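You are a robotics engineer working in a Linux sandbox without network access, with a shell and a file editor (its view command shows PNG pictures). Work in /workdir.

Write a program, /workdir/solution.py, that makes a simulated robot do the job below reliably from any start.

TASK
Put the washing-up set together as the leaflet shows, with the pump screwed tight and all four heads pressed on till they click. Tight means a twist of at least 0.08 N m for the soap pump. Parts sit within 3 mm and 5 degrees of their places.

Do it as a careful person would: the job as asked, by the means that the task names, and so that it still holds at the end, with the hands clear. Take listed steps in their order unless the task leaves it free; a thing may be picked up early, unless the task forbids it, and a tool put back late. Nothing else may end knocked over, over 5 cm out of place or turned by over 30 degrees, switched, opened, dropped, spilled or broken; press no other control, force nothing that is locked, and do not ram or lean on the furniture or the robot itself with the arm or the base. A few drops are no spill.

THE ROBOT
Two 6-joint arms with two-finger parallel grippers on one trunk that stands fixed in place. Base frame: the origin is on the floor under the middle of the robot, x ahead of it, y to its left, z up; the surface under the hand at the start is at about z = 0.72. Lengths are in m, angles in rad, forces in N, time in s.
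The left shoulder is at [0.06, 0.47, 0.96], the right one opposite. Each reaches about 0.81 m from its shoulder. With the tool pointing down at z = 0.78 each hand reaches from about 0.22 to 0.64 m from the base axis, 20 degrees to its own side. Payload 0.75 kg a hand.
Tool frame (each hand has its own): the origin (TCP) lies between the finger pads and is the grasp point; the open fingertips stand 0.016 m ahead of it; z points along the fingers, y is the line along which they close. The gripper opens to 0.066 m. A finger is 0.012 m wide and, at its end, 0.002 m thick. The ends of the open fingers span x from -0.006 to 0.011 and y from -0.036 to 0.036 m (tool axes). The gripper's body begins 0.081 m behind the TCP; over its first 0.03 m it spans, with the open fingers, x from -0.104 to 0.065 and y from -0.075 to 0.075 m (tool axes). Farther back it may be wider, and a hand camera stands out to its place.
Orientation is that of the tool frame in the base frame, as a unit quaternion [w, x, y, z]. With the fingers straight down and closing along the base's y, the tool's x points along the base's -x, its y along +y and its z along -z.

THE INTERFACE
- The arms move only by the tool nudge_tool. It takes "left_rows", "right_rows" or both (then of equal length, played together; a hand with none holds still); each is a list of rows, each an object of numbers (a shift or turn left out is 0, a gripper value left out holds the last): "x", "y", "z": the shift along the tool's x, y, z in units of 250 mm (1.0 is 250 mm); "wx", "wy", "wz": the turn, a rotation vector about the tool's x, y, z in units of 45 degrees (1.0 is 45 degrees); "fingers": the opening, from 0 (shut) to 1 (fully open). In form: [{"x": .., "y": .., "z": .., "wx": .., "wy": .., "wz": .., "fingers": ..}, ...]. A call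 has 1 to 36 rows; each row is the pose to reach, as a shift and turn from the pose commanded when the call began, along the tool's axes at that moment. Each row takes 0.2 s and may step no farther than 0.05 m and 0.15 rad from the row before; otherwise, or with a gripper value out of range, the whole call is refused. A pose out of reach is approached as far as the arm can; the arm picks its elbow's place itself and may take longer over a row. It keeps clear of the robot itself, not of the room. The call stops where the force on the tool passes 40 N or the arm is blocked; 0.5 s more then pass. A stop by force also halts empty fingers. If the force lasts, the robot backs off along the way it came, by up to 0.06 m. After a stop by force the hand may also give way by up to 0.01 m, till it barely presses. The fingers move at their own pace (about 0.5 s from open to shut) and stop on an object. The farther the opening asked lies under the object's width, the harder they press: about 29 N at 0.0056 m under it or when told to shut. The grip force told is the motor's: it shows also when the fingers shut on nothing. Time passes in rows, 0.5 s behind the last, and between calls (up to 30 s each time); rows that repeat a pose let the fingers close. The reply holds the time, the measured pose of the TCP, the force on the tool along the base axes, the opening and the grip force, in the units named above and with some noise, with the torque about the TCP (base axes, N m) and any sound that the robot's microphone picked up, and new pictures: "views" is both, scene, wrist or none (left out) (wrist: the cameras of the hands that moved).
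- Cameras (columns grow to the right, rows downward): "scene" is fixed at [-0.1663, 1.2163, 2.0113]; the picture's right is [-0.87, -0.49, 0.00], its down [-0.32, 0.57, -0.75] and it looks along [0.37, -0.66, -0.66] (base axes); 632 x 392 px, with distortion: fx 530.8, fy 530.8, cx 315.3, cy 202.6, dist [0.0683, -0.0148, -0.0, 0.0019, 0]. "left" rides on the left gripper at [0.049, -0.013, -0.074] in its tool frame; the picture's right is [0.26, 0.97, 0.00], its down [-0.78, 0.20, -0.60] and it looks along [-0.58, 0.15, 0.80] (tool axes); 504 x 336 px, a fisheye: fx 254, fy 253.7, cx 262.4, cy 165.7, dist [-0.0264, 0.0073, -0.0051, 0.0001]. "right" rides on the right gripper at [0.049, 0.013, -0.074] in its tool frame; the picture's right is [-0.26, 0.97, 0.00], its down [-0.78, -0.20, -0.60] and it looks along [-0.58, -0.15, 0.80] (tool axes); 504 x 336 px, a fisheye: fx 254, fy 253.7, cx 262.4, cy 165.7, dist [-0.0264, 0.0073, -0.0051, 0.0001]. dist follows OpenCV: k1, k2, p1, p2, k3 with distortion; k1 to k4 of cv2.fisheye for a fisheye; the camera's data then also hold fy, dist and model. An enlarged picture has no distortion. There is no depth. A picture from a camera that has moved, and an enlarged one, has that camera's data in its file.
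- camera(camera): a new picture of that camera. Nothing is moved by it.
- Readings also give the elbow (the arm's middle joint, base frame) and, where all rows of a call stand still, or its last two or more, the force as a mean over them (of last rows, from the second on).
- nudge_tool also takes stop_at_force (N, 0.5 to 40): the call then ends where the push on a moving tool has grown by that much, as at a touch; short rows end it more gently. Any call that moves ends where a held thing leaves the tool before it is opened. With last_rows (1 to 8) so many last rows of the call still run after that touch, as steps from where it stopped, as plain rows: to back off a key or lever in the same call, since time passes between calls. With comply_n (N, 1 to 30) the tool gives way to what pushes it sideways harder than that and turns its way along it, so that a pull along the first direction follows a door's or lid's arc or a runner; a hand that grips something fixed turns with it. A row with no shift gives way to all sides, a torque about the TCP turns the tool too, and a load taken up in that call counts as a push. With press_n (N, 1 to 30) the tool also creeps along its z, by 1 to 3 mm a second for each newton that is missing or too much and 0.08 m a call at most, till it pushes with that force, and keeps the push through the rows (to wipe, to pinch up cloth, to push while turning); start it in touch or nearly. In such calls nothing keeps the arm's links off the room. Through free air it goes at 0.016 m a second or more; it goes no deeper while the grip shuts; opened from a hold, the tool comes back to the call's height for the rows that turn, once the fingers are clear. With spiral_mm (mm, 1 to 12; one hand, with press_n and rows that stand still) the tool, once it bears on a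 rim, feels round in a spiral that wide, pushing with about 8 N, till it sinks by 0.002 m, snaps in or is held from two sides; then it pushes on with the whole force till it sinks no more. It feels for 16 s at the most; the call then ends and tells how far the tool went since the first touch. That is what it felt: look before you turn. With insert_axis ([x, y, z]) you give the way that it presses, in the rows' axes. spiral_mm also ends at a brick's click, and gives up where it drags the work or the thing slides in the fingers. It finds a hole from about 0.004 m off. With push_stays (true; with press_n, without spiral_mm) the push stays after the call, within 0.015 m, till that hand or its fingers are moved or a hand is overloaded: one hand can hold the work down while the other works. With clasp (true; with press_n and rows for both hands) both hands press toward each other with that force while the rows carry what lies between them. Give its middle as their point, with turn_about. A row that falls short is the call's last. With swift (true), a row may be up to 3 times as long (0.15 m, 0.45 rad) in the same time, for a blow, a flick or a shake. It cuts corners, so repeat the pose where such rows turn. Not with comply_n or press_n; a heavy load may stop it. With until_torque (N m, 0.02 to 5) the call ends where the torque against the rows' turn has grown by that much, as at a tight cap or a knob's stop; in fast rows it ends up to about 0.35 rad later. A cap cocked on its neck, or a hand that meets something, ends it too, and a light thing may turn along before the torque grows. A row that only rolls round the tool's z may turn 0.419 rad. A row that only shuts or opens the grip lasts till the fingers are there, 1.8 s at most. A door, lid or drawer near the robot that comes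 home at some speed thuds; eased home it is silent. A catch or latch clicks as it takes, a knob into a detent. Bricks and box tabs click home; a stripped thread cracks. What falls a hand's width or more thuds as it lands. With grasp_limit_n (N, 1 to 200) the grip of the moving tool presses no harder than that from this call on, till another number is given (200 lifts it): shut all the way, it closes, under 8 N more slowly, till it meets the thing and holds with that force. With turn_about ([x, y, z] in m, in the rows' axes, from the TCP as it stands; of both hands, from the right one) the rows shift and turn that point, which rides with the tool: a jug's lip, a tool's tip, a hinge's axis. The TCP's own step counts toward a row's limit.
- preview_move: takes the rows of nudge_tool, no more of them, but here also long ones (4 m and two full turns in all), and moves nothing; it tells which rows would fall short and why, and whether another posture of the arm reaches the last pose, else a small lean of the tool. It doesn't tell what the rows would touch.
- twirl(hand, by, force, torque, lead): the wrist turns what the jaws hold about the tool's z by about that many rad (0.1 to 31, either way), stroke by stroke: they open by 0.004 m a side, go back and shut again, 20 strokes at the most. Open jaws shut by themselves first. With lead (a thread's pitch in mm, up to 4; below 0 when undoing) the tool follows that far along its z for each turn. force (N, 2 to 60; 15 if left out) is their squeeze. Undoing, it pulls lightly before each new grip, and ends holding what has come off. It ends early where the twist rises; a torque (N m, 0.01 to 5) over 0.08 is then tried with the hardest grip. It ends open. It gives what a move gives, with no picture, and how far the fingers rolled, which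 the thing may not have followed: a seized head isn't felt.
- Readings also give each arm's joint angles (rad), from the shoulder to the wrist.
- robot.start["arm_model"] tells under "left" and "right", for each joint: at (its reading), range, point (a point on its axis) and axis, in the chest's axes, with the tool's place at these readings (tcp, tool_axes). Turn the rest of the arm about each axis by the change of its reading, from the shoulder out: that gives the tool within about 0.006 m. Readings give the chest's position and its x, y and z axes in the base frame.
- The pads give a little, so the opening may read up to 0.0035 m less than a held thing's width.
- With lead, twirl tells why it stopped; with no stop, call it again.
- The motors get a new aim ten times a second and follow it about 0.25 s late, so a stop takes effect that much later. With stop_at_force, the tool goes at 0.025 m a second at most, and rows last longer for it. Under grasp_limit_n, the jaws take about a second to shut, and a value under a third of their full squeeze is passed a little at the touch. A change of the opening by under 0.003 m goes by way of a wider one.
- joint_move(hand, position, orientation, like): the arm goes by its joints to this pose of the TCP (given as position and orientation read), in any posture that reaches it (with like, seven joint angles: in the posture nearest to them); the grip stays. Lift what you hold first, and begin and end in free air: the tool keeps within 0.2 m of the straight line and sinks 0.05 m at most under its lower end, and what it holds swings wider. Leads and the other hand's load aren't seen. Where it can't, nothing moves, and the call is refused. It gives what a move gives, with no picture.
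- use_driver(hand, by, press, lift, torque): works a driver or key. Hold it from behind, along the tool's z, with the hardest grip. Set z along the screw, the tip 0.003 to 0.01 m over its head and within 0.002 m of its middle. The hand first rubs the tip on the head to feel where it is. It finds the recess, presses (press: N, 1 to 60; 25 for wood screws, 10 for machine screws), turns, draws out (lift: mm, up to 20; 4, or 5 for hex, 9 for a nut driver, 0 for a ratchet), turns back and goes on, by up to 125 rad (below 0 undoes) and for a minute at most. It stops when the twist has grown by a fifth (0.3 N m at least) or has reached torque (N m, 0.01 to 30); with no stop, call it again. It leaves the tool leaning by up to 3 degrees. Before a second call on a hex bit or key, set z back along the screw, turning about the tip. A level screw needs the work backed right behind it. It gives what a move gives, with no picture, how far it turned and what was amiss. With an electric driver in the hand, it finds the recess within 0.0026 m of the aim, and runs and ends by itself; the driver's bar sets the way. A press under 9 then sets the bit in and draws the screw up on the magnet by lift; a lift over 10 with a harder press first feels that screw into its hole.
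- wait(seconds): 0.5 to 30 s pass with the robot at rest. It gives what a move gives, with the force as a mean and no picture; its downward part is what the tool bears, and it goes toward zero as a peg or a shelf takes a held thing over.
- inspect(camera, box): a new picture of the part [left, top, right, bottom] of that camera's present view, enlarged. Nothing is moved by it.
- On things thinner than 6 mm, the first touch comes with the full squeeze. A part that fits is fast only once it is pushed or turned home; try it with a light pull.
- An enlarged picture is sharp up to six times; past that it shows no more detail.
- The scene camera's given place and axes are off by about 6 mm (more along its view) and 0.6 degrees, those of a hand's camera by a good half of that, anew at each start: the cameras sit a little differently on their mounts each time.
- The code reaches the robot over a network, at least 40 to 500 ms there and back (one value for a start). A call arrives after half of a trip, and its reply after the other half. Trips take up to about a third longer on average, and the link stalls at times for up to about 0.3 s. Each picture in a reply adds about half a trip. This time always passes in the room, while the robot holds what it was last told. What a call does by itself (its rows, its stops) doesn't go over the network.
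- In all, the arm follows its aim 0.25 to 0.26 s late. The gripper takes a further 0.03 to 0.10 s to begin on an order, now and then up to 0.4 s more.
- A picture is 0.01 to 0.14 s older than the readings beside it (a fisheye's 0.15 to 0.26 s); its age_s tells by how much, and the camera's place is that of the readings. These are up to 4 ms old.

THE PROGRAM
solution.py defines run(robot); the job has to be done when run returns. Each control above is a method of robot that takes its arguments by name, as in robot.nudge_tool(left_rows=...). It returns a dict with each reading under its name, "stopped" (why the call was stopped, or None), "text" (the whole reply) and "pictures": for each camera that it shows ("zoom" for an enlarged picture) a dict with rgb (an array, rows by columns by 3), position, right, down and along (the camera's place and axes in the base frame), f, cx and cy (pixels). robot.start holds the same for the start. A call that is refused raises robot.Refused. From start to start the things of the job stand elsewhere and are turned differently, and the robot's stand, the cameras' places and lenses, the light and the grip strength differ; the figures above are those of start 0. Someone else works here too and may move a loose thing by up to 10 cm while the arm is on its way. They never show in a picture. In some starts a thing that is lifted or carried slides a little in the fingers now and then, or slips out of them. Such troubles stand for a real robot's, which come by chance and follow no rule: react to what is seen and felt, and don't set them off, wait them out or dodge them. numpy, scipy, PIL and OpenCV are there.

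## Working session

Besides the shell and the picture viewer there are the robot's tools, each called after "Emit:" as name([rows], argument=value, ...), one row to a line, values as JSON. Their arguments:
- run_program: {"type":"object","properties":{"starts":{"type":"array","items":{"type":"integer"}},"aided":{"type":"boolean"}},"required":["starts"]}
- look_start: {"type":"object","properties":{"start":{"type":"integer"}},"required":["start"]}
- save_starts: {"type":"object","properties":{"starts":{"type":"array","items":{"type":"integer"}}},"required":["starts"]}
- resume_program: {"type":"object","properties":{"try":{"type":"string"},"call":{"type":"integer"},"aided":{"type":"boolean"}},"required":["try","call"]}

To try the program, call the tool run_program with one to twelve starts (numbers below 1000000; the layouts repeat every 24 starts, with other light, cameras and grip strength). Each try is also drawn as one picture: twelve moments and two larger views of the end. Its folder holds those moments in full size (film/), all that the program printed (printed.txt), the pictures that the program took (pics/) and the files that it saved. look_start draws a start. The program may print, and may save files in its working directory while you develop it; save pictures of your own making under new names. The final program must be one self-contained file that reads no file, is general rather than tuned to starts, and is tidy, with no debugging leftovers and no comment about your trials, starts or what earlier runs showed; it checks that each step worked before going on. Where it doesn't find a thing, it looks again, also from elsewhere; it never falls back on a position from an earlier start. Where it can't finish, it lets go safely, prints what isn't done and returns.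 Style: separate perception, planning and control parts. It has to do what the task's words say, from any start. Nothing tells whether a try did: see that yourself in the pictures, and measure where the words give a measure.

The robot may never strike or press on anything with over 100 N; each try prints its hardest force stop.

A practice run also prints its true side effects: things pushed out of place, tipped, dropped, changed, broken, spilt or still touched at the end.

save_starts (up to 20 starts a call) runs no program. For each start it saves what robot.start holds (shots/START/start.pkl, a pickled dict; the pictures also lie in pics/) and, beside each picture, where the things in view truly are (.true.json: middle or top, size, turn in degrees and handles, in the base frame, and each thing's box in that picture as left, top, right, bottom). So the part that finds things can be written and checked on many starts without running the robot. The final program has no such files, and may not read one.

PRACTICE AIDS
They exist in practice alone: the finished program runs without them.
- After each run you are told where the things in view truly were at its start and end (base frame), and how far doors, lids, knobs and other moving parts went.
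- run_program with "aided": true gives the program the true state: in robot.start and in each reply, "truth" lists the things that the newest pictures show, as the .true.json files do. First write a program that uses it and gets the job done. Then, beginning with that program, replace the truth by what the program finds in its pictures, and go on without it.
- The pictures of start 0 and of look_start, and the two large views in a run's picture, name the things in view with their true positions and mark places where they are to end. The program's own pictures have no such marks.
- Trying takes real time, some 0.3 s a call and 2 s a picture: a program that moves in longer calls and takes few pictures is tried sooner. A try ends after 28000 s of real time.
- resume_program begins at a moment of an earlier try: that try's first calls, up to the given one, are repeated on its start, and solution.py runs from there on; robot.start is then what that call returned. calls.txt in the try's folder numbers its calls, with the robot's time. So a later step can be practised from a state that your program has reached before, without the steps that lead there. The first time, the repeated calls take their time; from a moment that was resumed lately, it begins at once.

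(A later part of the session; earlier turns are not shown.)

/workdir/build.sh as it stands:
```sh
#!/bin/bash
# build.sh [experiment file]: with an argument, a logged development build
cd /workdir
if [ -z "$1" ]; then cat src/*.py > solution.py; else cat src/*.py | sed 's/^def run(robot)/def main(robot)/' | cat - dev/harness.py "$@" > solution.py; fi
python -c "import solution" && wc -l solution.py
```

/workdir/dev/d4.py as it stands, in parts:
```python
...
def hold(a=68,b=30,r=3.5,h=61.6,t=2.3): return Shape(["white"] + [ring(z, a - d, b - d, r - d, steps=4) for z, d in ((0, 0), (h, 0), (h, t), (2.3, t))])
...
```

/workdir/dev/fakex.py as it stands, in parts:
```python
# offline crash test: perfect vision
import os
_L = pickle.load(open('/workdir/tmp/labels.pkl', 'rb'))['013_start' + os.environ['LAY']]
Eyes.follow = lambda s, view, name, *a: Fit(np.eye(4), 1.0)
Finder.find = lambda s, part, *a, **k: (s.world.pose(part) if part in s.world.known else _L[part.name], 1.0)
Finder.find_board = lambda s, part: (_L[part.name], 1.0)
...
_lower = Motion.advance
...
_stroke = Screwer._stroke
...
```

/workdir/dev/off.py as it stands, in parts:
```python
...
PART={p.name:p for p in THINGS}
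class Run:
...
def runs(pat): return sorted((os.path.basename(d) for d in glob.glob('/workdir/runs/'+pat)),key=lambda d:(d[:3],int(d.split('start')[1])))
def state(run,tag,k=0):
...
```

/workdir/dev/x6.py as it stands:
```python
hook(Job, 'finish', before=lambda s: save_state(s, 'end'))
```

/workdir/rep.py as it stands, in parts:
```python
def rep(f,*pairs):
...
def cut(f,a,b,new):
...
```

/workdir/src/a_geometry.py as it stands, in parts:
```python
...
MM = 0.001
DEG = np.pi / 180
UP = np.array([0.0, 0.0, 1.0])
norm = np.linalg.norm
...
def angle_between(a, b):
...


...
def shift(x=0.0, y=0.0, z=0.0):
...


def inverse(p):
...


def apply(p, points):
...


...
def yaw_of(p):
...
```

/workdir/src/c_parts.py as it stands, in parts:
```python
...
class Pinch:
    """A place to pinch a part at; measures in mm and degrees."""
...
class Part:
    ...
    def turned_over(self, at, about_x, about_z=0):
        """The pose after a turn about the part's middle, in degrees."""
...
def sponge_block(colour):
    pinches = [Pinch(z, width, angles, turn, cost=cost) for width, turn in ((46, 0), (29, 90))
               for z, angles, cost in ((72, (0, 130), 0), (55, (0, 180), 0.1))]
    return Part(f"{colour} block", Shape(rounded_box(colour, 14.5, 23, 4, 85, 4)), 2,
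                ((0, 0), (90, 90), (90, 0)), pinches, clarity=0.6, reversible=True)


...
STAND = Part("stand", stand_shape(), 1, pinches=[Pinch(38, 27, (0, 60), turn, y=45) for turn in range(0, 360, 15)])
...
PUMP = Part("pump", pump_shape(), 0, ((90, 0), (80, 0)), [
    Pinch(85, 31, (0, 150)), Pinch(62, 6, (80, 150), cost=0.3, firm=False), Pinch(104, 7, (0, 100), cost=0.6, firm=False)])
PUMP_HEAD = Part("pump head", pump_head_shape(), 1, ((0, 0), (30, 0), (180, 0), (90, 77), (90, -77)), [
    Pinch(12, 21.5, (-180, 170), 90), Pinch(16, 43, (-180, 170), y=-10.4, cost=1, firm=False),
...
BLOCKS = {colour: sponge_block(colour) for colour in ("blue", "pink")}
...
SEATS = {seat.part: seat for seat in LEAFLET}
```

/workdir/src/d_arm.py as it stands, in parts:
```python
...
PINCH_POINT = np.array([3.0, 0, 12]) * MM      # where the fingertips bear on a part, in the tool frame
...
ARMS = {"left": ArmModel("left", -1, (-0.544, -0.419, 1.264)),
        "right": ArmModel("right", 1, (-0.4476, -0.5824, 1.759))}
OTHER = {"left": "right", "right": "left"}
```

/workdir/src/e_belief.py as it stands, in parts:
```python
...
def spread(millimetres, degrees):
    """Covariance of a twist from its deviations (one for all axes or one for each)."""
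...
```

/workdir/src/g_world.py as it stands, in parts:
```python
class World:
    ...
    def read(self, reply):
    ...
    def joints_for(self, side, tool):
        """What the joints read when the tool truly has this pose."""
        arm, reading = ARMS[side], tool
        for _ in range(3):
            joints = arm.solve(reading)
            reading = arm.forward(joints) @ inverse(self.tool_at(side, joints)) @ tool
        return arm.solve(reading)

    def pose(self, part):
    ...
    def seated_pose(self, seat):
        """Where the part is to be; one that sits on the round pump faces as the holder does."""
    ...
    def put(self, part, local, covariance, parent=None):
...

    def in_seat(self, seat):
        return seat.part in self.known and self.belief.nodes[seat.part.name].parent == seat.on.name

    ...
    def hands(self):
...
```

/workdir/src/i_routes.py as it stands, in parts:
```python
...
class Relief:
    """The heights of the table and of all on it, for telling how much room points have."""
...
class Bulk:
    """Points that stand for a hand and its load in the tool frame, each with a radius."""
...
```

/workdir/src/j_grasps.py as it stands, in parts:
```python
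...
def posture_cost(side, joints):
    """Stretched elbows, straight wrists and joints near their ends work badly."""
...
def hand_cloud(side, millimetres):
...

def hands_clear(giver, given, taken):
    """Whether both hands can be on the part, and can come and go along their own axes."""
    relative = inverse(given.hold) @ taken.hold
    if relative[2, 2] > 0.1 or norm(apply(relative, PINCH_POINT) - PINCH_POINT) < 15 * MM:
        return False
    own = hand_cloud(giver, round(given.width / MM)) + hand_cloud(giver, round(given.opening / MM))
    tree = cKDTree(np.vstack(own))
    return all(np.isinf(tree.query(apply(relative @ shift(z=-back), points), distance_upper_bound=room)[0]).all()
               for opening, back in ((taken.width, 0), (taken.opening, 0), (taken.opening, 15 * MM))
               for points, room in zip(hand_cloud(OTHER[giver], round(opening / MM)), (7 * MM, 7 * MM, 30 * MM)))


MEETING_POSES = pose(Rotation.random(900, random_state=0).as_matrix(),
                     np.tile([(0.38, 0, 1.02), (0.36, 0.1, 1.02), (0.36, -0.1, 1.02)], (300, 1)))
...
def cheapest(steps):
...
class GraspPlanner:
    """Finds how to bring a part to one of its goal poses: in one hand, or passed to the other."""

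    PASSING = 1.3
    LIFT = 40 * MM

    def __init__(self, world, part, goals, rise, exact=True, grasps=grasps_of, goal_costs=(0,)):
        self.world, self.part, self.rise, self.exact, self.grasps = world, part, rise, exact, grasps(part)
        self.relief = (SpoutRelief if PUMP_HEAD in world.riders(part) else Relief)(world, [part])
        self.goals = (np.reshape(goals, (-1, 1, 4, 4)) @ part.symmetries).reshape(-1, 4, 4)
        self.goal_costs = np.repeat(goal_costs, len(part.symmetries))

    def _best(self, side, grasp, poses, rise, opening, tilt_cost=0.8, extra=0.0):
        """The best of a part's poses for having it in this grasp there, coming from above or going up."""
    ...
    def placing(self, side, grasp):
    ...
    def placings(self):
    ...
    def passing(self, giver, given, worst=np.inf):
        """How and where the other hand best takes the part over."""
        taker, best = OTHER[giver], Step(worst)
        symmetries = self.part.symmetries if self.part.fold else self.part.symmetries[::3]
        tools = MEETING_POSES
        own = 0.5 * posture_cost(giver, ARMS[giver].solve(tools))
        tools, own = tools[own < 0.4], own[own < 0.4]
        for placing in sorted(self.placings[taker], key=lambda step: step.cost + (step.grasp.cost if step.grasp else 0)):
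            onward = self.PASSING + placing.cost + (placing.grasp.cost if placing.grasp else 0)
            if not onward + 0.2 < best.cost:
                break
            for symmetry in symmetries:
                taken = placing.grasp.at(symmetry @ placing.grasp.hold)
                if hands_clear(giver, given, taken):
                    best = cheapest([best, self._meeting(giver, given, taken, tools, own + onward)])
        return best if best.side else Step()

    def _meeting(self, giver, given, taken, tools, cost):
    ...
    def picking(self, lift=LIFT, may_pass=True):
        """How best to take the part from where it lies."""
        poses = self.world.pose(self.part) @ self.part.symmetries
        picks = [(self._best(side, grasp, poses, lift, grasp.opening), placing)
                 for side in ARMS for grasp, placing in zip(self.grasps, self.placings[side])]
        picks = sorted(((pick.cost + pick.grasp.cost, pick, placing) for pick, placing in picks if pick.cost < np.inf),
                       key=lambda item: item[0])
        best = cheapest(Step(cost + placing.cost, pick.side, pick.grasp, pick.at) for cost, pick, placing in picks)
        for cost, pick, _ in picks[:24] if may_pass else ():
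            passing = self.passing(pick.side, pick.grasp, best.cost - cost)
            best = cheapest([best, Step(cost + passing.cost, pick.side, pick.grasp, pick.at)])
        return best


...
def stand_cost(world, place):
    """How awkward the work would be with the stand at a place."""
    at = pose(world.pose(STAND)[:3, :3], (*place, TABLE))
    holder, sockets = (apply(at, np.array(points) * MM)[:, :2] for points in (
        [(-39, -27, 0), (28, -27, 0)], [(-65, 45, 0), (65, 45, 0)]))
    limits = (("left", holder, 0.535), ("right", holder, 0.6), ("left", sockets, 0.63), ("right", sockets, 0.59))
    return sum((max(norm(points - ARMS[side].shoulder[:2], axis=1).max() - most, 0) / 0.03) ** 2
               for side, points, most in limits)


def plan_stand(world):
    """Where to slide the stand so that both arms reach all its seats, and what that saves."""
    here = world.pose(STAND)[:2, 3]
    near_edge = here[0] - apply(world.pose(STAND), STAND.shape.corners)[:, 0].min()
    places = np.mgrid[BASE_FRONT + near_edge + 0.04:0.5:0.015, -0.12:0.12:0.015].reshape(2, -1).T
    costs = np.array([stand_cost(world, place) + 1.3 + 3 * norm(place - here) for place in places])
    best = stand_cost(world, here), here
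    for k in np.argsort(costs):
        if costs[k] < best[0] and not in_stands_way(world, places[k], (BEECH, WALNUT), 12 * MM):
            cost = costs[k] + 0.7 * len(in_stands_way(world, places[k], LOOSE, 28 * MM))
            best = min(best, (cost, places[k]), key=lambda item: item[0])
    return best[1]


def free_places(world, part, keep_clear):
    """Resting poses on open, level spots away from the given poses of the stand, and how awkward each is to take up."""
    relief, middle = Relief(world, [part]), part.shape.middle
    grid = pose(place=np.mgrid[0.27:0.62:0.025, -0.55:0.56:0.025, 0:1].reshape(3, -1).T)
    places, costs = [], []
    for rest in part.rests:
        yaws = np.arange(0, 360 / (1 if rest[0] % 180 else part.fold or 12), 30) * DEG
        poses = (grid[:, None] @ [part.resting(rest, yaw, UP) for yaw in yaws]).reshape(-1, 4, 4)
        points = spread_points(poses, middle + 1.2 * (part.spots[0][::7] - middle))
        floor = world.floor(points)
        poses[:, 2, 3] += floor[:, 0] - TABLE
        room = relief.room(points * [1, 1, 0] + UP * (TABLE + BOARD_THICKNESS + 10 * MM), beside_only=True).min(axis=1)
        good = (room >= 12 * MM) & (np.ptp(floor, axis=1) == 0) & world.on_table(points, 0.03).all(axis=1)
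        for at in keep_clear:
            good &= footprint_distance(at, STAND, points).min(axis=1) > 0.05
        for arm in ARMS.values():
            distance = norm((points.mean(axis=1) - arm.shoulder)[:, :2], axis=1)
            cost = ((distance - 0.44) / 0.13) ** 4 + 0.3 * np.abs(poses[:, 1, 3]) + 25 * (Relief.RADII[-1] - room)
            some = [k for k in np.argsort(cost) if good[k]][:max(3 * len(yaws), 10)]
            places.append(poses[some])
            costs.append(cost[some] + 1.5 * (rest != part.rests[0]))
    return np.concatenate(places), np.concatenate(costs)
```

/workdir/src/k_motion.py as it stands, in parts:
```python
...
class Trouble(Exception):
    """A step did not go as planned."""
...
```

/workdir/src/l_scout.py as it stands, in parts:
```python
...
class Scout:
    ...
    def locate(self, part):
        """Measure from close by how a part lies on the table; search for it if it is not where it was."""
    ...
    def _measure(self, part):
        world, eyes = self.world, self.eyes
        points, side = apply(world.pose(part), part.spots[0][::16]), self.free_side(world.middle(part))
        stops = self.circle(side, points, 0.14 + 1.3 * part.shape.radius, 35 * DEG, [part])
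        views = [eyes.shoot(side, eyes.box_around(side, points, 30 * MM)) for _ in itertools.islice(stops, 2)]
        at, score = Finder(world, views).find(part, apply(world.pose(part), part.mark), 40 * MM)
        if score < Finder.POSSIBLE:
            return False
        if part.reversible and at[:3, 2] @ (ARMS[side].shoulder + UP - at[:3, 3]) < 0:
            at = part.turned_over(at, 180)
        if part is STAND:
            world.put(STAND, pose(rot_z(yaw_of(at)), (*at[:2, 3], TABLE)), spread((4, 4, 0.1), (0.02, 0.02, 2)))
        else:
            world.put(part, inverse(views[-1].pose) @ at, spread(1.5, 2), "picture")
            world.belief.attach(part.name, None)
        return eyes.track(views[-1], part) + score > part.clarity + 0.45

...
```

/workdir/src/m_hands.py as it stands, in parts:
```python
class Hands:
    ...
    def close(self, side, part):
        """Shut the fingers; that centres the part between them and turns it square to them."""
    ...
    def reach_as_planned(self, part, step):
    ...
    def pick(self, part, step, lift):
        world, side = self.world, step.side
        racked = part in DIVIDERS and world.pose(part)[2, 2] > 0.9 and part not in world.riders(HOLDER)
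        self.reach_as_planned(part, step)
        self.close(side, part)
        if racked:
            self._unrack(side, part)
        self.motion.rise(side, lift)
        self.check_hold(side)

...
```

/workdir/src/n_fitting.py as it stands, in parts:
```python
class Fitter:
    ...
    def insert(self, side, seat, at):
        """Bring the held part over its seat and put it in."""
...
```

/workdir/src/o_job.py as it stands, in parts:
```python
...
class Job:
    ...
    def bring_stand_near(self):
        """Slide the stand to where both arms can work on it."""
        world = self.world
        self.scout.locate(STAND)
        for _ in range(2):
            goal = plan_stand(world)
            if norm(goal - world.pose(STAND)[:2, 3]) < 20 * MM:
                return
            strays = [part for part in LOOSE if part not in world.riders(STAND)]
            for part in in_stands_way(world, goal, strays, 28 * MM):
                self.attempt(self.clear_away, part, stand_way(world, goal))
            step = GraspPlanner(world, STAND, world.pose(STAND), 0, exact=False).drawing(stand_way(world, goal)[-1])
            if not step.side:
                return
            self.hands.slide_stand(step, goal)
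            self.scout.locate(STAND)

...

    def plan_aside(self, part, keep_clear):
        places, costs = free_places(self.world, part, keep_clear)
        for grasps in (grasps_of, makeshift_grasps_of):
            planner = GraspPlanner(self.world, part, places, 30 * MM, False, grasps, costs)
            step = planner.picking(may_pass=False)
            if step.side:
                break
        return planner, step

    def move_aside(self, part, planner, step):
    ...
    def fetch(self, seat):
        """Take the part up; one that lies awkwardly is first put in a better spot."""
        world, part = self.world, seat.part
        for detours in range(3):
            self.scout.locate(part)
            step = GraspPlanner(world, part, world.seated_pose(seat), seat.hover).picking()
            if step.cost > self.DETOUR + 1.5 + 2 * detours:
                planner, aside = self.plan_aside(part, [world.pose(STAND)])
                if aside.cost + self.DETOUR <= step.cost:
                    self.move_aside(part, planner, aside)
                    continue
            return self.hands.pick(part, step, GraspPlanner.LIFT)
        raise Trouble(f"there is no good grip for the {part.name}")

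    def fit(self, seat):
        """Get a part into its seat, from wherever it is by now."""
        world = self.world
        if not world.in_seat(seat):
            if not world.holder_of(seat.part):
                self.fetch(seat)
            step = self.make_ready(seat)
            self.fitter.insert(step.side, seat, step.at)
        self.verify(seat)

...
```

```bash
cd /workdir && python - <<'E'
from rep import *
rep('c','''    pinches = [Pinch(z, width, angles, turn, cost=cost) for width, turn in ((46, 0), (29, 90))
               for z, angles, cost in ((72, (0, 130), 0), (55, (0, 180), 0.1))]
''','''    pinches = [Pinch(z, width, angles, turn, cost=cost, firm=z > 50) for width, turn in ((46, 0), (29, 90))
               for z, angles, cost in ((72, (0, 130), 0), (55, (0, 180), 0.1), (30, (20, 180), 0.1))]
''','''    Pinch(85, 31, (0, 150)), Pinch(62, 6, (80, 150), cost=0.3, firm=False), Pinch(104, 7, (0, 100), cost=0.6, firm=False)])
''','''    Pinch(85, 31, (0, 150)), Pinch(104, 7, (0, 100), cost=0.6, firm=False),
    Pinch(62, 6, (80, 150), cost=0.3, firm=False), Pinch(22, 6, (60, 180), cost=2, firm=False)])
''')
cut('j','def hands_clear(','MEETING_POSES =','''def room_between_hands(giver, given, taken):
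    """The room to spare with both hands on the part, coming and going along their own axes."""
    relative = inverse(given.hold) @ taken.hold
    spare = min(norm(apply(relative, PINCH_POINT) - PINCH_POINT) - 15 * MM, (0.12 - relative[2, 2]) * 40 * MM, 4 * MM)
    if spare > 0:
        tree = cKDTree(np.vstack(hand_cloud(giver, round(given.width / MM)) + hand_cloud(giver, round(given.opening / MM))))
        for opening, back in ((taken.width, 0), (taken.opening, 0), (taken.opening, 15 * MM)):
            for points, room in zip(hand_cloud(OTHER[giver], round(opening / MM)), (7 * MM, 7 * MM, 30 * MM)):
                gaps = tree.query(apply(relative @ shift(z=-back), points), distance_upper_bound=room + spare)[0]
                spare = min(spare, gaps.min() - room)
                if spare <= 0:
                    return spare
    return spare


''')
rep('j','''                if hands_clear(giver, given, taken):
                    best = cheapest([best, self._meeting(giver, given, taken, tools, own + onward)])
''','''                spare = room_between_hands(giver, given, taken)
                if spare > 0:
                    tightness = 1 - spare / (4 * MM)
                    best = cheapest([best, self._meeting(giver, given, taken, tools, own + onward + tightness)])
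''','def free_places(world, part, keep_clear):','def free_places(world, part, keep_clear, for_sides):',
'''    """Resting poses on open, level spots away from the given poses of the stand, and how awkward each is to take up."""''',
'''    """Resting poses on open spots for these arms, away from the stand's given poses, and how awkward each is."""''',
'''        for arm in ARMS.values():
            distance = norm((points.mean(axis=1) - arm.shoulder)[:, :2], axis=1)''','''        for side in for_sides:
            distance = norm((points.mean(axis=1) - ARMS[side].shoulder)[:, :2], axis=1)''')
rep('o','''    def plan_aside(self, part, keep_clear):
        places, costs = free_places(self.world, part, keep_clear)''','''    def plan_aside(self, part, keep_clear, for_sides=tuple(ARMS)):
        places, costs = free_places(self.world, part, keep_clear, for_sides)''')
E
cat > dev/h2.py <<'E'
import sys; sys.path.insert(0,'/workdir/dev')
from off import *
def desc(st):
    if not st.side: return 'none'
    T = st.at @ st.grasp.hold; p = apply(st.grasp.hold, PINCH_POINT) / MM
    return f"{st.cost:.1f}{st.side[0]} z{p[2]:.0f} a{angle_between(st.grasp.hold[:3,2],-UP)/DEG:.0f} t{angle_between(T[:3,2],-UP)/DEG:.0f}"
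for r in runs(sys.argv[1]):
    R=Run(r); out=[]
    for tag in sys.argv[2:]:
        try: w=state(R,tag)
        except IndexError: continue
        seat=SEATS[PART[tag]]
        if seat.part not in w.known: continue
        t=time.time(); p=GraspPlanner(w,seat.part,w.seated_pose(seat),seat.hover); st=p.picking()
        out.append(f"{tag[:6]} {desc(st)} [{desc(cheapest(p.placings['left']))} | {desc(cheapest(p.placings['right']))}] {time.time()-t:.0f}s")
    print(r,' ; '.join(out))
E
python dev/h2.py '03[234]_*' 'blue block' 'pink block'
```

```text
032_start0 blue b 0.4l z72 a10 t10 [0.1l z72 a0 t0 | none] 0s ; pink b 0.2l z72 a0 t0 [0.1l z72 a0 t0 | none] 0s
032_start2 blue b 0.3l z72 a0 t0 [0.2l z72 a0 t0 | 0.5r z72 a10 t10] 0s ; pink b 0.4l z72 a10 t10 [0.3l z72 a10 t10 | 0.2r z72 a0 t0] 0s
032_start4 blue b 0.2l z72 a0 t0 [0.2l z72 a0 t0 | 0.9r z72 a10 t10] 0s ; pink b 0.6r z72 a10 t10 [0.2l z72 a0 t1 | 0.6r z72 a10 t10] 0s
032_start5 blue b 2.3l z30 a90 t1 [1.2l z72 a10 t10 | 0.2r z72 a0 t0] 0s ; pink b 0.5l z72 a0 t0 [0.5l z72 a0 t1 | 0.2r z72 a0 t1] 0s
032_start6 blue b 0.6l z72 a0 t0 [0.5l z72 a0 t0 | 0.5r z72 a0 t0] 0s ; pink b 0.3l z72 a0 t0 [0.3l z72 a0 t0 | 0.2r z72 a0 t0] 0s
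032_start8 blue b 2.2l z30 a110 t20 [1.1l z72 a0 t0 | 0.2r z72 a0 t0] 1s ; pink b 1.4l z72 a0 t0 [0.2l z72 a0 t0 | 0.2r z72 a0 t0] 0s
032_start9 blue b 3.1l z30 a90 t0 [0.6l z72 a0 t0 | 1.3r z72 a10 t10] 0s ; pink b 0.6l z72 a0 t0 [0.5l z72 a0 t0 | 0.3r z72 a0 t0] 0s
032_start13 
033_start10 blue b 1.1l z72 a0 t0 [1.1l z72 a0 t0 | 0.4r z72 a0 t0] 0s ; pink b 3.2l z55 a100 t10 [0.4l z72 a0 t0 | 0.2r z72 a0 t0] 1s
033_start11 blue b 0.2l z72 a0 t0 [0.2l z72 a0 t0 | none] 0s ; pink b 0.9r z72 a10 t10 [0.2l z72 a0 t0 | 0.8r z72 a10 t10] 0s
033_start12 blue b 1.6l z72 a10 t10 [1.5l z72 a10 t10 | 0.2r z72 a0 t0] 0s ; pink b 0.4l z72 a0 t0 [0.4l z72 a0 t0 | 0.2r z72 a0 t0] 0s
033_start13 blue b 0.2l z72 a0 t0 [0.1l z72 a0 t0 | 1.3r z72 a10 t10] 0s ; pink b 0.3l z72 a10 t10 [0.1l z72 a0 t0 | 0.9r z72 a0 t0] 0s
033_start14 blue b 2.1l z30 a90 t0 [2.6l z72 a10 t10 | 0.2r z72 a0 t0] 1s ; pink b none [1.0l z72 a10 t10 | 0.2r z72 a0 t0] 0s
033_start15 blue b 0.6l z72 a0 t0 [0.6l z72 a0 t0 | 0.1r z72 a0 t0] 0s ; pink b 0.2l z72 a0 t0 [0.2l z72 a0 t0 | 0.2r z72 a0 t0] 0s
033_start16 blue b 0.3l z72 a0 t0 [0.2l z72 a0 t0 | 0.1r z72 a0 t0] 0s ; pink b 0.6l z72 a20 t20 [0.2l z72 a0 t0 | 0.2r z72 a10 t10] 0s
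033_start18 blue b 0.8l z72 a0 t0 [0.7l z72 a0 t0 | 0.2r z72 a0 t0] 0s ; pink b none [0.2l z72 a0 t0 | 0.2r z72 a0 t0] 0s
034_start25 blue b 2.2l z30 a110 t20 [none | 0.2r z72 a0 t0] 1s ; pink b 1.5r z72 a30 t30 [1.3l z72 a10 t10 | 0.2r z72 a0 t0] 0s
034_start27 blue b 2.3l z30 a80 t10 [1.7l z72 a10 t10 | 0.2r z72 a0 t0] 0s ; pink b 2.4l z30 a90 t0 [0.6l z72 a0 t1 | 0.3r z72 a0 t1] 1s
034_start30 blue b 0.7l z72 a0 t0 [0.7l z72 a0 t0 | 0.5r z72 a10 t10] 0s ; pink b 0.3l z72 a0 t0 [0.3l z72 a0 t1 | 0.2r z72 a0 t1] 0s
034_start31 
034_start32 blue b 2.2l z30 a110 t20 [1.1l z72 a10 t10 | 0.2r z72 a0 t0] 1s ; pink b 1.7l z72 a0 t0 [0.5l z72 a0 t0 | 0.2r z72 a0 t0] 0s
034_start37 blue b 0.2l z72 a0 t0 [0.1l z72 a0 t0 | none] 0s ; pink b 0.3l z72 a10 t10 [0.2l z72 a0 t0 | 1.2r z72 a10 t10] 0s
034_start41 blue b 0.6l z72 a0 t0 [0.5l z72 a0 t0 | 0.3r z72 a0 t0] 0s ; pink b 3.2l z30 a130 t40 [0.2l z72 a0 t0 | 0.4r z72 a0 t0] 0s
034_start43 blue b none [none | 0.8r z72 a10 t10] 0s
```

```bash
cd /workdir && sed -n 1,110p src/i_routes.py; cat > dev/h3.py <<'E'
import sys; sys.path.insert(0,'/workdir/dev')
from off import *
for r in sys.argv[1:]:
  w=state(r,'blue block'); seat=SEATS[BLOCKS['blue']]; p=GraspPlanner(w,seat.part,w.seated_pose(seat),seat.hover)
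  for side in ARMS:
    for g in p.grasps:
        pp=apply(g.hold,PINCH_POINT)/MM; a=angle_between(g.hold[:3,2],-UP)/DEG
        if round(pp[2])==72 and round(a) in (0,20) and g.width>0.04:
            T=p.goals[0]@g.hold; q=w.joints_for(side,T)
            print(side,round(a),q.round(2),posture_cost(side,q).round(2),(Bulk(side,g.parting).room(p.relief,T)/MM).round(1))
E
python dev/h3.py 034_start43
```

```text
# ======================================================================================
# Planning: free room, routes, viewpoints and grasps
# ======================================================================================

class Relief:
    """The heights of the table and of all on it, for telling how much room points have."""

    CELL = 2 * MM
    CORNER = np.array([0.0, -0.9])
    CELLS = (520, 860)
    RADII = np.array([0, 2, 4, 8, 12, 20, 30, 44]) * MM

    def __init__(self, world, without=(), lowest=TABLE):
        heights = np.full(self.CELLS, TABLE, np.float32)
        x, y = (self.CORNER[k] + self.CELL * np.arange(self.CELLS[k]) for k in (0, 1))
        heights[x < BASE_FRONT] = BASE_TOP
        for arm in ARMS.values():
            heights[np.hypot(x[:, None] - arm.shoulder[0], y - arm.shoulder[1]) < 0.1] = arm.shoulder[2] + 0.08
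        x, y = x - world.table_middle()[0], y - world.table_middle()[1]
        heights[:, np.abs(y) < LEAFLET_HALF_WIDTH] += np.clip(LEAFLET_SLOPE * (x - LEAFLET_FOOT), 0, 0.28)[:, None]
        heights[x > TABLE_BACK] = heights[:, y < -TABLE_HALF_WIDTH] = TABLE + 1
        carried = {part for held in world.held.values() for part in (held, *world.riders(held))}
        for part in world.known - set(without) - carried:
            points = apply(world.pose(part), part.cloud)
            np.maximum.at(heights, self.cells(points), points[:, 2].astype(np.float32))
        heights = np.maximum(heights, np.float32(lowest))
        sizes = np.round(2 * self.RADII / self.CELL).astype(int) + 1
        self.layers = np.dstack([cv2.dilate(heights, cv2.getStructuringElement(cv2.MORPH_ELLIPSE, (n, n))) for n in sizes])

    @classmethod
    def cells(cls, points):
        cells = np.clip(((points[..., :2] - cls.CORNER) / cls.CELL).astype(int), 0, np.array(cls.CELLS) - 1)
        return cells[..., 0], cells[..., 1]

    def heights(self, points):
        return self.layers[self.cells(points) + (0,)]

    def room(self, points, beside_only=False):
        """Each point's distance from the relief, up to the largest radius; negative inside it."""
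        above = points[..., 2:].astype(np.float32) - self.layers[self.cells(points)]
        if beside_only:
            above = np.sign(above)
        beside = np.hypot(np.maximum(above[..., 1:], 0), self.RADII[:-1].astype(np.float32)).min(axis=-1)
        return np.minimum(np.minimum(above[..., 0], beside), self.RADII[-1])


class SpoutRelief(Relief):
    """A relief in which the room under the pump head's spout counts as free."""

    def __init__(self, world, without):
        super().__init__(world, [*without, PUMP_HEAD])
        self.head = cKDTree(apply(world.pose(PUMP_HEAD), PUMP_HEAD.spots[0]))

    def room(self, points, beside_only=False):
        return np.minimum(super().room(points, beside_only), self.head.query(points, distance_upper_bound=0.05)[0] - 6 * MM)


def spread_points(poses, points):
    """The points at each pose of a stack."""
    return points @ np.swapaxes(poses[..., :3, :3], -1, -2) + poses[..., None, :3, 3]


@lru_cache(64)
def finger_points(opening):
    sections = np.array(FINGER_SECTIONS, float)
    points = []
    for z in (16, 12, 8, 3, -2, -8, -15, -22, -32, -44, -54):
        x0, x1, inner, outer = (np.interp(z, sections[:, 0], sections[:, k]) for k in range(1, 5))
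        points += [(x, sign * (y + opening / MM / 2), z)
                   for x in (x0, (x0 + x1) / 2, x1) for y in (inner, outer) for sign in (-1, 1)]
    return np.array(points) * MM


class Bulk:
    """Points that stand for a hand and its load in the tool frame, each with a radius."""

    def __init__(self, side, opening, load=np.zeros((0, 3))):
        groups = ((finger_points(opening), 0), (ARMS[side].body_points, 10 * MM), (load, 2 * MM))
        self.points = np.vstack([points for points, _ in groups])
        self.radii = np.concatenate([np.full(len(points), radius) for points, radius in groups])

    @classmethod
    def of(cls, world, side):
        if side not in world.held:
            return cls(side, FULL_OPENING)
        part = world.held[side]
        return cls(side, world.openings[side], apply(inverse(world.tool(side)) @ world.pose(part), part.spots[0][::3]))

    def room(self, relief, tools):
        return (relief.room(spread_points(tools, self.points)) - self.radii).min(axis=-1)


HAND_BALLS = np.array([(2, 0, 0, 42), (3, 0, -45, 58), (3, 55, -80, 30), (3, -55, -80, 30), (48, 0, -86, 30),
                       (-78, 0, -107, 45), (0, 0, -125, 50), (0, 0, -195, 55)]) * MM


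def arm_balls(world, side, tools):
    """Centres and radii of balls that cover the load, the hand and the forearm at each tool pose."""
    arm, balls = ARMS[side], HAND_BALLS
    if side in world.held:
        part = world.held[side]
        balls = np.vstack([np.r_[apply(inverse(world.tool(side)), world.middle(part)), part.shape.radius], balls])
    waist, upper = arm.steps(arm.solve(tools))[:2]
    elbow = (waist @ upper)[..., None, :3, 3] + arm.shoulder
    hand = spread_points(tools, balls[:, :3])
    share = np.linspace(0, 0.8, 5)[:, None]
    forearm = elbow * (1 - share) + hand[..., -1:, :] * share
    return np.concatenate([hand, forearm], axis=-2), np.r_[balls[:, 3], np.full(5, 55 * MM)]
left 0 [0.91 1.05 0.65 0.02 1.45 1.5 ] 0.86 10.2
left 0 [ 0.92  1.04  0.66  0.02  1.45 -1.63] 0.83 10.2
left 20 [0.79 1.19 0.42 0.36 1.62 1.38] inf 8.8
left 20 [ 0.8   1.17  0.45  0.36  1.61 -1.75] inf 8.6
right 0 [0.94 1.03 0.69 0.   1.37 0.38] 0.64 10.2
right 0 [ 0.94  0.99  0.75  0.    1.34 -2.75] 0.66 10.2
right 20 [0.9  1.3  0.2  0.13 1.92 0.37] inf 8.8
right 20 [ 0.9   1.29  0.2   0.13  1.92 -2.77] inf 8.6
```

```bash
cd /workdir && python - <<'E'
from rep import *
rep('c','(55, (0, 180), 0.1), (30, (20, 180), 0.1))]','(55, (0, 180), 0.1), (30, (0, 180), 0.1), (13, (50, 180), 0))]')
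rep('l','''        if part.reversible and at[:3, 2] @ (ARMS[side].shoulder + UP - at[:3, 3]) < 0:
            at = part.turned_over(at, 180)
''','')
rep('j','''        """How best to take the part from where it lies."""
        poses = self.world.pose(self.part) @ self.part.symmetries
        picks = [(self._best(side, grasp, poses, lift, grasp.opening), placing)
''','''        """How best to take the part from where it lies; of a reversible part either end may be taken for the top."""
        poses, extra = self.world.pose(self.part) @ self.part.symmetries, 0.0
        if self.part.reversible:
            poses = np.concatenate([poses, self.part.turned_over(poses, 180)])
            extra = self.REVERSING * (poses[:, 2, 2] < -0.5)
        picks = [(self._best(side, grasp, poses, lift, grasp.opening, extra=extra), placing)
''','    PASSING = 1.3\n','    PASSING, REVERSING = 1.3, 2.0\n')
cut('j','''        for side in for_sides:''',None,'''        distances = {side: norm((points.mean(axis=1) - arm.shoulder)[:, :2], axis=1) for side, arm in ARMS.items()}
        for giver, taker in itertools.product(ARMS, for_sides):
            cost = ((distances[taker] - 0.44) / 0.13) ** 4 + 0.3 * np.abs(poses[:, 1, 3]) + 25 * (Relief.RADII[-1] - room)
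            some = [k for k in np.argsort(cost) if good[k] and distances[giver][k] < 0.69][:max(3 * len(yaws), 10)]
            places.append(poses[some])
            costs.append(cost[some] + 1.5 * (rest != part.rests[0]))
    return np.concatenate(places), np.concatenate(costs)
''')
rep('g','''    def in_seat(self''','''    def relabel(self, part, at):
        """Take the part to have another of the poses that look the same."""
        node = self.belief.nodes[part.name]
        node.local = node.local @ inverse(self.pose(part)) @ at

    def in_seat(self''')
rep('m','''        self.reach_as_planned(part, step)
        self.close(side, part)
''','''        if part.reversible:
            world.relabel(part, step.at)
        self.reach_as_planned(part, step)
        self.close(side, part)
''')
cut('o','''        for detours in range(3):''','''    def fit(self''','''        for detours in range(4):
            self.scout.locate(part)
            planner = GraspPlanner(world, part, world.seated_pose(seat), seat.hover)
            able = [side for side in ARMS if cheapest(planner.placings[side]).side]
            if not able:
                raise Trouble(f"no hand reaches the place of the {part.name}")
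            step = planner.picking()
            if step.cost > self.DETOUR + 1.5 + 3 * detours:
                planner, aside = self.plan_aside(part, [world.pose(STAND)], able if detours else ARMS)
                if aside.cost + self.DETOUR <= step.cost:
                    self.move_aside(part, planner, aside)
                    continue
            return self.hands.pick(part, step, GraspPlanner.LIFT)
        raise Trouble(f"there is no good grip for the {part.name}")

''')
cut('j','''    holder, sockets = (apply(at''','''def plan_stand''','''    seats = np.array([(-39, -27, 0), (28, -27, 0), (47.5, -27, 0), (-65, 45, 0), (65, 45, 0)]) * MM
    left, right = (norm((apply(at, seats) - arm.shoulder)[:, :2], axis=1) for arm in ARMS.values())
    reaches = np.array([left[:2].max(), right[:2].max(), left[3:].max(), right[3:].max(), np.minimum(left, right)[:3].max()])
    return np.sum((np.maximum(reaches - (0.535, 0.6, 0.63, 0.59, 0.555), 0) / (0.03, 0.03, 0.03, 0.03, 0.015)) ** 2)


''')
rep('j','reach all its seats, and what that saves."""','reach all its seats."""')
E
cat > dev/h4.py <<'E'
import sys; sys.path.insert(0,'/workdir/dev')
from off import *
for r in runs(sys.argv[1]):
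    R=Run(r)
    try: w=state(R,'stand'); w2=state(R,'holder')
    except IndexError: continue
    g=plan_stand(w); p=w2.pose(STAND); g2=plan_stand(w2)
    print(r,'from',(w.pose(STAND)[:2,3]/MM).round(),round(yaw_of(w.pose(STAND))/DEG),'goal',(g/MM).round(),round(stand_cost(w,g),1),'got',(p[:2,3]/MM).round(),round(yaw_of(p)/DEG),round(stand_cost(w2,p[:2,3]),1),'next',((g2-p[:2,3])/MM).round(),round(stand_cost(w2,g2),1))
E
python dev/h4.py '03[234]_*'; python dev/h2.py '033_start1[48]' 'pink block';  python dev/h2.py '034_start[24][3571]' 'blue block' 'pink block'
```

```text
032_start0 from [374.   1.] 129 goal [341.  45.] 0.7 got [342.  30.] 118 1.4 next [0. 0.] 1.4
032_start2 from [ 540. -120.] 70 goal [326. -30.] 6.7 got [322. -26.] 75 5.8 next [0. 0.] 5.8
032_start4 from [ 551. -112.] 90 goal [301. -30.] 5.0 got [300.  29.] 80 0.6 next [0. 0.] 0.6
032_start5 from [558. -27.] -66 goal [330.   0.] 2.0 got [328.  -0.] -46 2.0 next [0. 0.] 2.0
032_start6 from [526. -56.] 1 goal [331.  15.] 2.8 got [323.  21.] 7 2.9 next [0. 0.] 2.9
032_start8 from [396. -91.] -97 goal [309. -15.] 0.5 got [310. -16.] -90 0.7 next [0. 0.] 0.7
032_start9 from [474. -74.] 5 goal [335.   0.] 3.3 got [340.  17.] 26 4.2 next [0. 0.] 4.2
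032_start13 from [550.  14.] 93 goal [305.  45.] 0.5 got [303.  44.] 102 0.1 next [0. 0.] 0.1
033_start10 from [534.  -8.] -3 goal [333.  15.] 2.8 got [331.  13.] 2 2.9 next [0. 0.] 2.9
033_start11 from [539. -17.] 77 goal [318.  30.] 1.4 got [324.  31.] 82 1.4 next [0. 0.] 1.4
033_start12 from [ 440. -134.] -82 goal [312. -15.] 1.1 got [308. -13.] -60 1.6 next [0. 0.] 1.6
033_start13 from [549.  13.] 93 goal [304.  30.] 0.3 got [302.  27.] 101 0.3 next [0. 0.] 0.3
033_start14 from [ 410. -147.] -12 goal [339. -15.] 4.6 got [336. -11.] -18 3.8 next [0. 0.] 3.8
033_start15 from [534.   3.] -95 goal [307.   0.] 0.4 got [311.   1.] -88 0.7 next [0. 0.] 0.7
033_start16 from [526.  -1.] -136 goal [345. -15.] 0.1 got [345. -14.] -146 0.0 next [0. 0.] 0.0
033_start18 from [445.   7.] -90 goal [300.   0.] 0.4 got [299.  -4.] -81 0.4 next [0. 0.] 0.4
034_start25 from [366. -40.] -4 goal [333. -15.] 4.1 got [333. -12.] -4 3.8 next [0. 0.] 3.8
034_start27 from [546.  -8.] -54 goal [340.   0.] 2.8 got [342.  -1.] -42 3.0 next [0. 0.] 3.0
034_start30 from [527. -56.] 1 goal [331.  15.] 2.8 got [329.  18.] 7 3.3 next [0. 0.] 3.3
034_start31 from [422. -56.] -26 goal [346.  30.] 2.5 got [332.  10.] 7 3.1 next [0. 0.] 3.1
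034_start32 from [396. -91.] -97 goal [309. -15.] 0.5 got [318. -20.] -72 2.1 next [0. 0.] 2.1
034_start37 from [551.  15.] 93 goal [305.  45.] 0.5 got [305.  46.] 102 0.2 next [0. 0.] 0.2
034_start41 from [517. -71.] -27 goal [346.  30.] 2.4 got [338.  37.] -32 2.1 next [0. 0.] 2.1
034_start43 from [428. -42.] 23 goal [345. -15.] 4.8 got [354.  -2.] 30 8.2 next [-8. 17.] 4.9
033_start14 pink b 5.0l z13 a120 t60 [1.0l z72 a10 t10 | 0.2r z72 a0 t0] 0s
033_start18 pink b 5.0l z13 a120 t60 [0.2l z72 a0 t0 | 0.2r z72 a0 t0] 0s
034_start25 blue b 2.0l z13 a90 t0 [none | 0.2r z72 a0 t0] 1s ; pink b 1.5r z72 a30 t30 [1.3l z72 a10 t10 | 0.2r z72 a0 t0] 1s
034_start27 blue b 2.1l z13 a100 t10 [1.7l z72 a10 t10 | 0.2r z72 a0 t0] 1s ; pink b 1.9l z13 a110 t20 [0.6l z72 a0 t1 | 0.3r z72 a0 t1] 1s
034_start41 blue b 0.6l z72 a0 t0 [0.5l z72 a0 t0 | 0.3r z72 a0 t0] 1s ; pink b 3.0l z13 a130 t40 [0.2l z72 a0 t0 | 0.4r z72 a0 t0] 0s
034_start43 blue b none [none | 0.8r z72 a10 t10] 1s
```

```bash
cd /workdir && python - <<'E'
from rep import *
rep('o','''            if norm(goal - world.pose(STAND)[:2, 3]) < 20 * MM:''','''            if norm(goal - world.pose(STAND)[:2, 3]) < 12 * MM:''','''        for _ in range(2):
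            goal = plan_stand''','''        for _ in range(3):
            goal = plan_stand''')
E
cat > dev/h5.py <<'E'
import sys; sys.path.insert(0,'/workdir/dev')
from off import *
exec(open('/workdir/dev/h2.py').read().split('for r in runs')[0].split('import *')[1])
class J(Job):
    def __init__(s,w): s.world=w
for r in runs(sys.argv[1]):
  R=Run(r)
  for tag in sys.argv[2:]:
    w=state(R,tag); seat=SEATS[PART[tag]]; part=seat.part; j=J(w); out=[]
    for detours in range(4):
        planner=GraspPlanner(w,part,w.seated_pose(seat),seat.hover); able=[s for s in ARMS if cheapest(planner.placings[s]).side]
        step=planner.picking(); out.append(desc(step))
        if step.cost>3.5+3*detours:
            p,aside=j.plan_aside(part,[w.pose(STAND)],able if detours else ARMS)
            if aside.cost+2<=step.cost and aside.side:
                pl=p.placing(aside.side,aside.grasp); out.append(f'aside {desc(aside)} -> {(pl.at[:2,3]/MM).round()} tilt {angle_between(pl.at[:3,2],UP)/DEG:.0f}'); w.put(part,pl.at,spread(1,1)); continue
        break
    print(r,tag,' ; '.join(out))
E
python dev/h5.py 034_start43 'blue block'; python dev/h5.py '033_start1[48]' 'pink block' holder;  python dev/h5.py '034_start25' holder 'teal head' pump
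```

```text
034_start43 blue block none ; aside 0.1l z72 a0 t0 -> [370. 225.] tilt 0 ; none ; aside 12.1l z72 a50 t50 -> [545.  -0.] tilt 0 ; 5.4l z13 a130 t50
033_start14 pink block 5.0l z13 a120 t60 ; aside 1.7l z72 a50 t50 -> [320. 150.] tilt 0 ; 1.0l z72 a10 t10
033_start14 holder none ; aside 2.8l z51 a20 t19 -> [494. 250.] tilt 0 ; 0.2l z46 a10 t10
033_start18 pink block 5.0l z13 a120 t60 ; aside 2.1l z72 a60 t60 -> [470. 350.] tilt 0 ; 0.2l z72 a0 t0
033_start18 holder 0.9l z46 a20 t20
034_start25 holder none ; aside 1.0l z46 a40 t34 -> [345. 201.] tilt 0 ; 0.4l z46 a10 t10
034_start25 teal head 1.3r z38 a40 t40
034_start25 pump 5.4l z62 a80 t46 ; aside 2.4l z104 a80 t31 -> [269. 194.] tilt 90 ; 2.6l z85 a60 t30
```

```bash
cd /workdir && python dev/g7.py '034_*' 2>&1 | cut -c1-220; grep -h "CHECK\|ADJUST\|FITTED holder" runs/034_start25/notes.txt | sed 's/  */ /g' | cut -c1-100; grep -c ADJUST runs/034_*/notes.txt
```

```text
4_start25 hold [-0.5 -1.2] disp est[-0.3 -0.7] true[-1.1 -0.5] blue est[ 0.2 -0.2] true[-0.4  1.1] pink est[-1.4 -0.3] true[-1.5  0.6]
4_start27 hold [0.  0.1] disp est[1.  0.2] true[1.5 1.3] blue est[-0.1 -0.4] true[-0.1 -0.4] pink est[ 0.  -1.3] true[-0.  -0.4]
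4_start30 hold [-0.3 -0.2] disp est[-1.4  0.2] true[-0.2  0.8] blue est[-0.7 -0.5] true[-0.1  0.2] pink est[-1.1  0.1] true[-1.4  0.1]
4_start31 hold [1.3 0.6] disp est[1.2 0.1] true[0.7 0.3]
4_start32 hold [-0.6  0.8] disp est[-0.9 -1.1] true[-0.5 -1.2] blue est[-0.4  0.7] true[-0.7  0.8] pink est[-0.3 -0.7] true[-0.3 -0.7]
4_start37 hold [-0.1  0.5] disp est[-0.  -0.3] true[ 0.2 -0.6] blue est[-1.3  0.5] true[-1.6  0.2] pink est[-0.1 -0.6] true[-0.5 -0.5]
4_start41 hold [0.3 0.1] disp est[ 0.1 -0.5] true[-1.  -0.2] blue est[-0.7  0.1] true[-1.7  0.3] pink est[-0.3  0.8] true[-1.8  0.6]
4_start43 hold [-0.4 -0.8] disp est[ 1.3 -0. ] true[1.8 0.2]
est sd [0.8 0.5] true sd [1.  0.6] diff mean [ 0.2 -0.3] sd [0.63, 0.44]
[151] FITTED holder [ 0.9 1. -0.1] [-0.1 -0. 0.1]
[514] CHECK dispenser 2 [-0.2 -0.6 -0. ] [ 0. -0.1 -8.5]
[518] CHECK dispenser 2 [ 0.3 -0.7 0.1] [ 0.1 0.1 -8.3]
[530] ADJUST dispenser
[617] CHECK dispenser 2 [-0.1 -1. 0.1] [ 0.1 0.2 -0.1]
[917] CHECK dispenser 2 [-0.3 -0.7 -0. ] [-0.2 0.3 -0.2]
[921] CHECK blue block 2 [-0.4 -0.3 -0.2] [-0.3 0.2 0.5]
[925] CHECK pink block 2 [-1.1 -0.4 -0. ] [-0.2 0.4 0.1]
[1178] CHECK dispenser 2 [-0.3 -0.7 -0. ] [-0.3 0.3 -0.2]
[1182] CHECK blue block 2 [ 0.2 -0.2 -0.1] [-0.3 -0.4 0.1]
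[1186] CHECK pink block 2 [-1.4 -0.3 0.2] [-0.2 0.7 0.1]
runs/034_start25/notes.txt:1
runs/034_start27/notes.txt:3
runs/034_start30/notes.txt:1
runs/034_start31/notes.txt:0
runs/034_start32/notes.txt:1
runs/034_start37/notes.txt:1
runs/034_start41/notes.txt:1
runs/034_start43/notes.txt:1
```

```bash
cd /workdir && cat dev/harness.py | cut -c1-220; free -m
```

```text
# ---------------------------------------------------------------- dev harness
import pickle, time, traceback, copy
cv2.setNumThreads(1)
np.set_printoptions(precision=2, suppress=True, linewidth=200)
LOG = []; NOTES = []; T0 = time.time()
def note(*a):
    NOTES.append(f"[{REC.n if 'REC' in globals() else 0}] " + ' '.join(str(np.round(x, 2)) if isinstance(x, (float, np.floating, np.ndarray)) else str(x) for x in a))
def tw(t): return np.r_[t[:3] / MM, t[3:] / DEG]
class Recorder:
    def __init__(s, robot):
        s.robot = robot; s.start = robot.start; s.Refused = robot.Refused; s.n = 0; s.truth = {}; s.spent = 0
        s.keep('start', {}, robot.start)
    def keep(s, name, kw, r):
        r2 = dict(r); r2['pictures'] = {k: {a: b for a, b in p.items() if a != 'rgb'} for k, p in (r.get('pictures') or {}).items()}
        LOG.append(('call', s.n, name, kw, r2))
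        seen = {}
        for t in r.get('truth') or []: seen.setdefault(t['name'], []).append(t)
        for k, v in seen.items():
            if len(v) >= len(s.truth.get(k, [])): s.truth[k] = v
        extra = [l for l in r.get('text', '').split('\n') if l and not l.startswith(('stops so', 'hardest press', 'left_', 'right_', 'time_s', 'chest', 'left joints', 'right joints'))]
        if name not in ('inspect', 'start') and (extra or r.get('stopped')): note('TEXT', name, r.get('stopped'), extra)
    def __getattr__(s, name):
        def call(**kw):
            t = time.time(); r = getattr(s.robot, name)(**kw); s.spent += time.time() - t
            s.n += 1; s.keep(name, kw, r); return r
        return call
SHAPE_NAMES = {id(p.shape): p.name for p in THINGS}
SHAPE_NAMES.update({id(FINGERS[1]): 'f+', id(FINGERS[-1]): 'f-', id(OPEN_FINGERTIPS): 'tips', **{id(a.body): s for s, a in ARMS.items()}})
def named(l): return [(SHAPE_NAMES[id(s)], p.astype(np.float32)) for s, p in l]
_follow = Eyes.follow
def follow(self, view, name, shape, blockers, *a, **k):
    b = self.world.belief
    e = dict(n=REC.n, name=name, shape=SHAPE_NAMES[id(shape)], cam=view.pose, guess=b.pose(name), cov=b.doubt(name, 'picture'), hands=named(view.hands), blockers=named(blockers), side=b.nodes['picture'].parent.split()[0]
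    fit = _follow(self, view, name, shape, blockers, *a, **k)
    e.update(pose=fit.pose, q=fit.quality, after=b.pose(name), cam2=view.pose, joints=dict(self.world.joints), info=fit.information, twist=fit.twist); LOG.append(('fit', e))
    note('  see', e['side'][0], name, 'q', fit.quality, 'sur', fit.surprise, 'd', tw(twist_between(e['guess'], fit.pose)), 'sd', tw(np.sqrt(np.diag(e['cov']))).round(1))
    return fit
Eyes.follow = follow
TRUE_NAMES = {'stand': 'stone sink stand', 'holder': 'white sponge holder', 'divider 1': 'green divider', 'divider 2': 'green divider', 'dispenser': 'green soap dispenser', 'pump': 'soap pump', 'pump head': 'pump head', 
def true_entry(part, truth=None):
    l = sorted((truth or REC.truth).get(TRUE_NAMES[part.name], []), key=lambda t: t['centre'][0])
    return (l[-1] if part.name == 'divider 2' else l[0]) if l else None
def true_upright(part):
    t = true_entry(part)
    if 'board' in part.name: return shift(*t['centre'][:2], TABLE)
    P = pose(rot_z(t['yaw'] * DEG), t['centre']) @ shift(*-part.shape.middle)
    if part is STAND: P[2, 3] = TABLE
    return P
def run(robot):
    global REC
    REC = Recorder(robot)
    try: main(REC)
    except Exception: note(traceback.format_exc()); print(traceback.format_exc()[-200:])
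    finally:
        pickle.dump(LOG, open('log.pkl', 'wb')); open('notes.txt', 'w').write('\n'.join(NOTES) + '\n')
        print('calls', REC.n, 'real', round(time.time() - T0), 'in calls', round(REC.spent), 'cpu', round(time.process_time()))
               total        used        free      shared  buff/cache   available
Mem:            3984         425        3056          13         761        3558
Swap:              0           0           0
```

```bash
cd /workdir && python - <<'E'
from rep import *
rep('dev/harness.py',"'cpu', round(time.process_time()))","'cpu', round(time.process_time()), 'MB', __import__('resource').getrusage(0).ru_maxrss // 1024)")
E
export LAY=19; ./build.sh dev/hooks.py dev/fakex.py dev/x6.py && python dev/fake.py $LAY 2>&1 | tail -6 | cut -c1-200; ./build.sh dev/hooks.py dev/x6.py
```

```text
2940 solution.py
The washing-up set is put together.
calls 1109 real 102 in calls 0 cpu 127 MB 230
2927 solution.py
```

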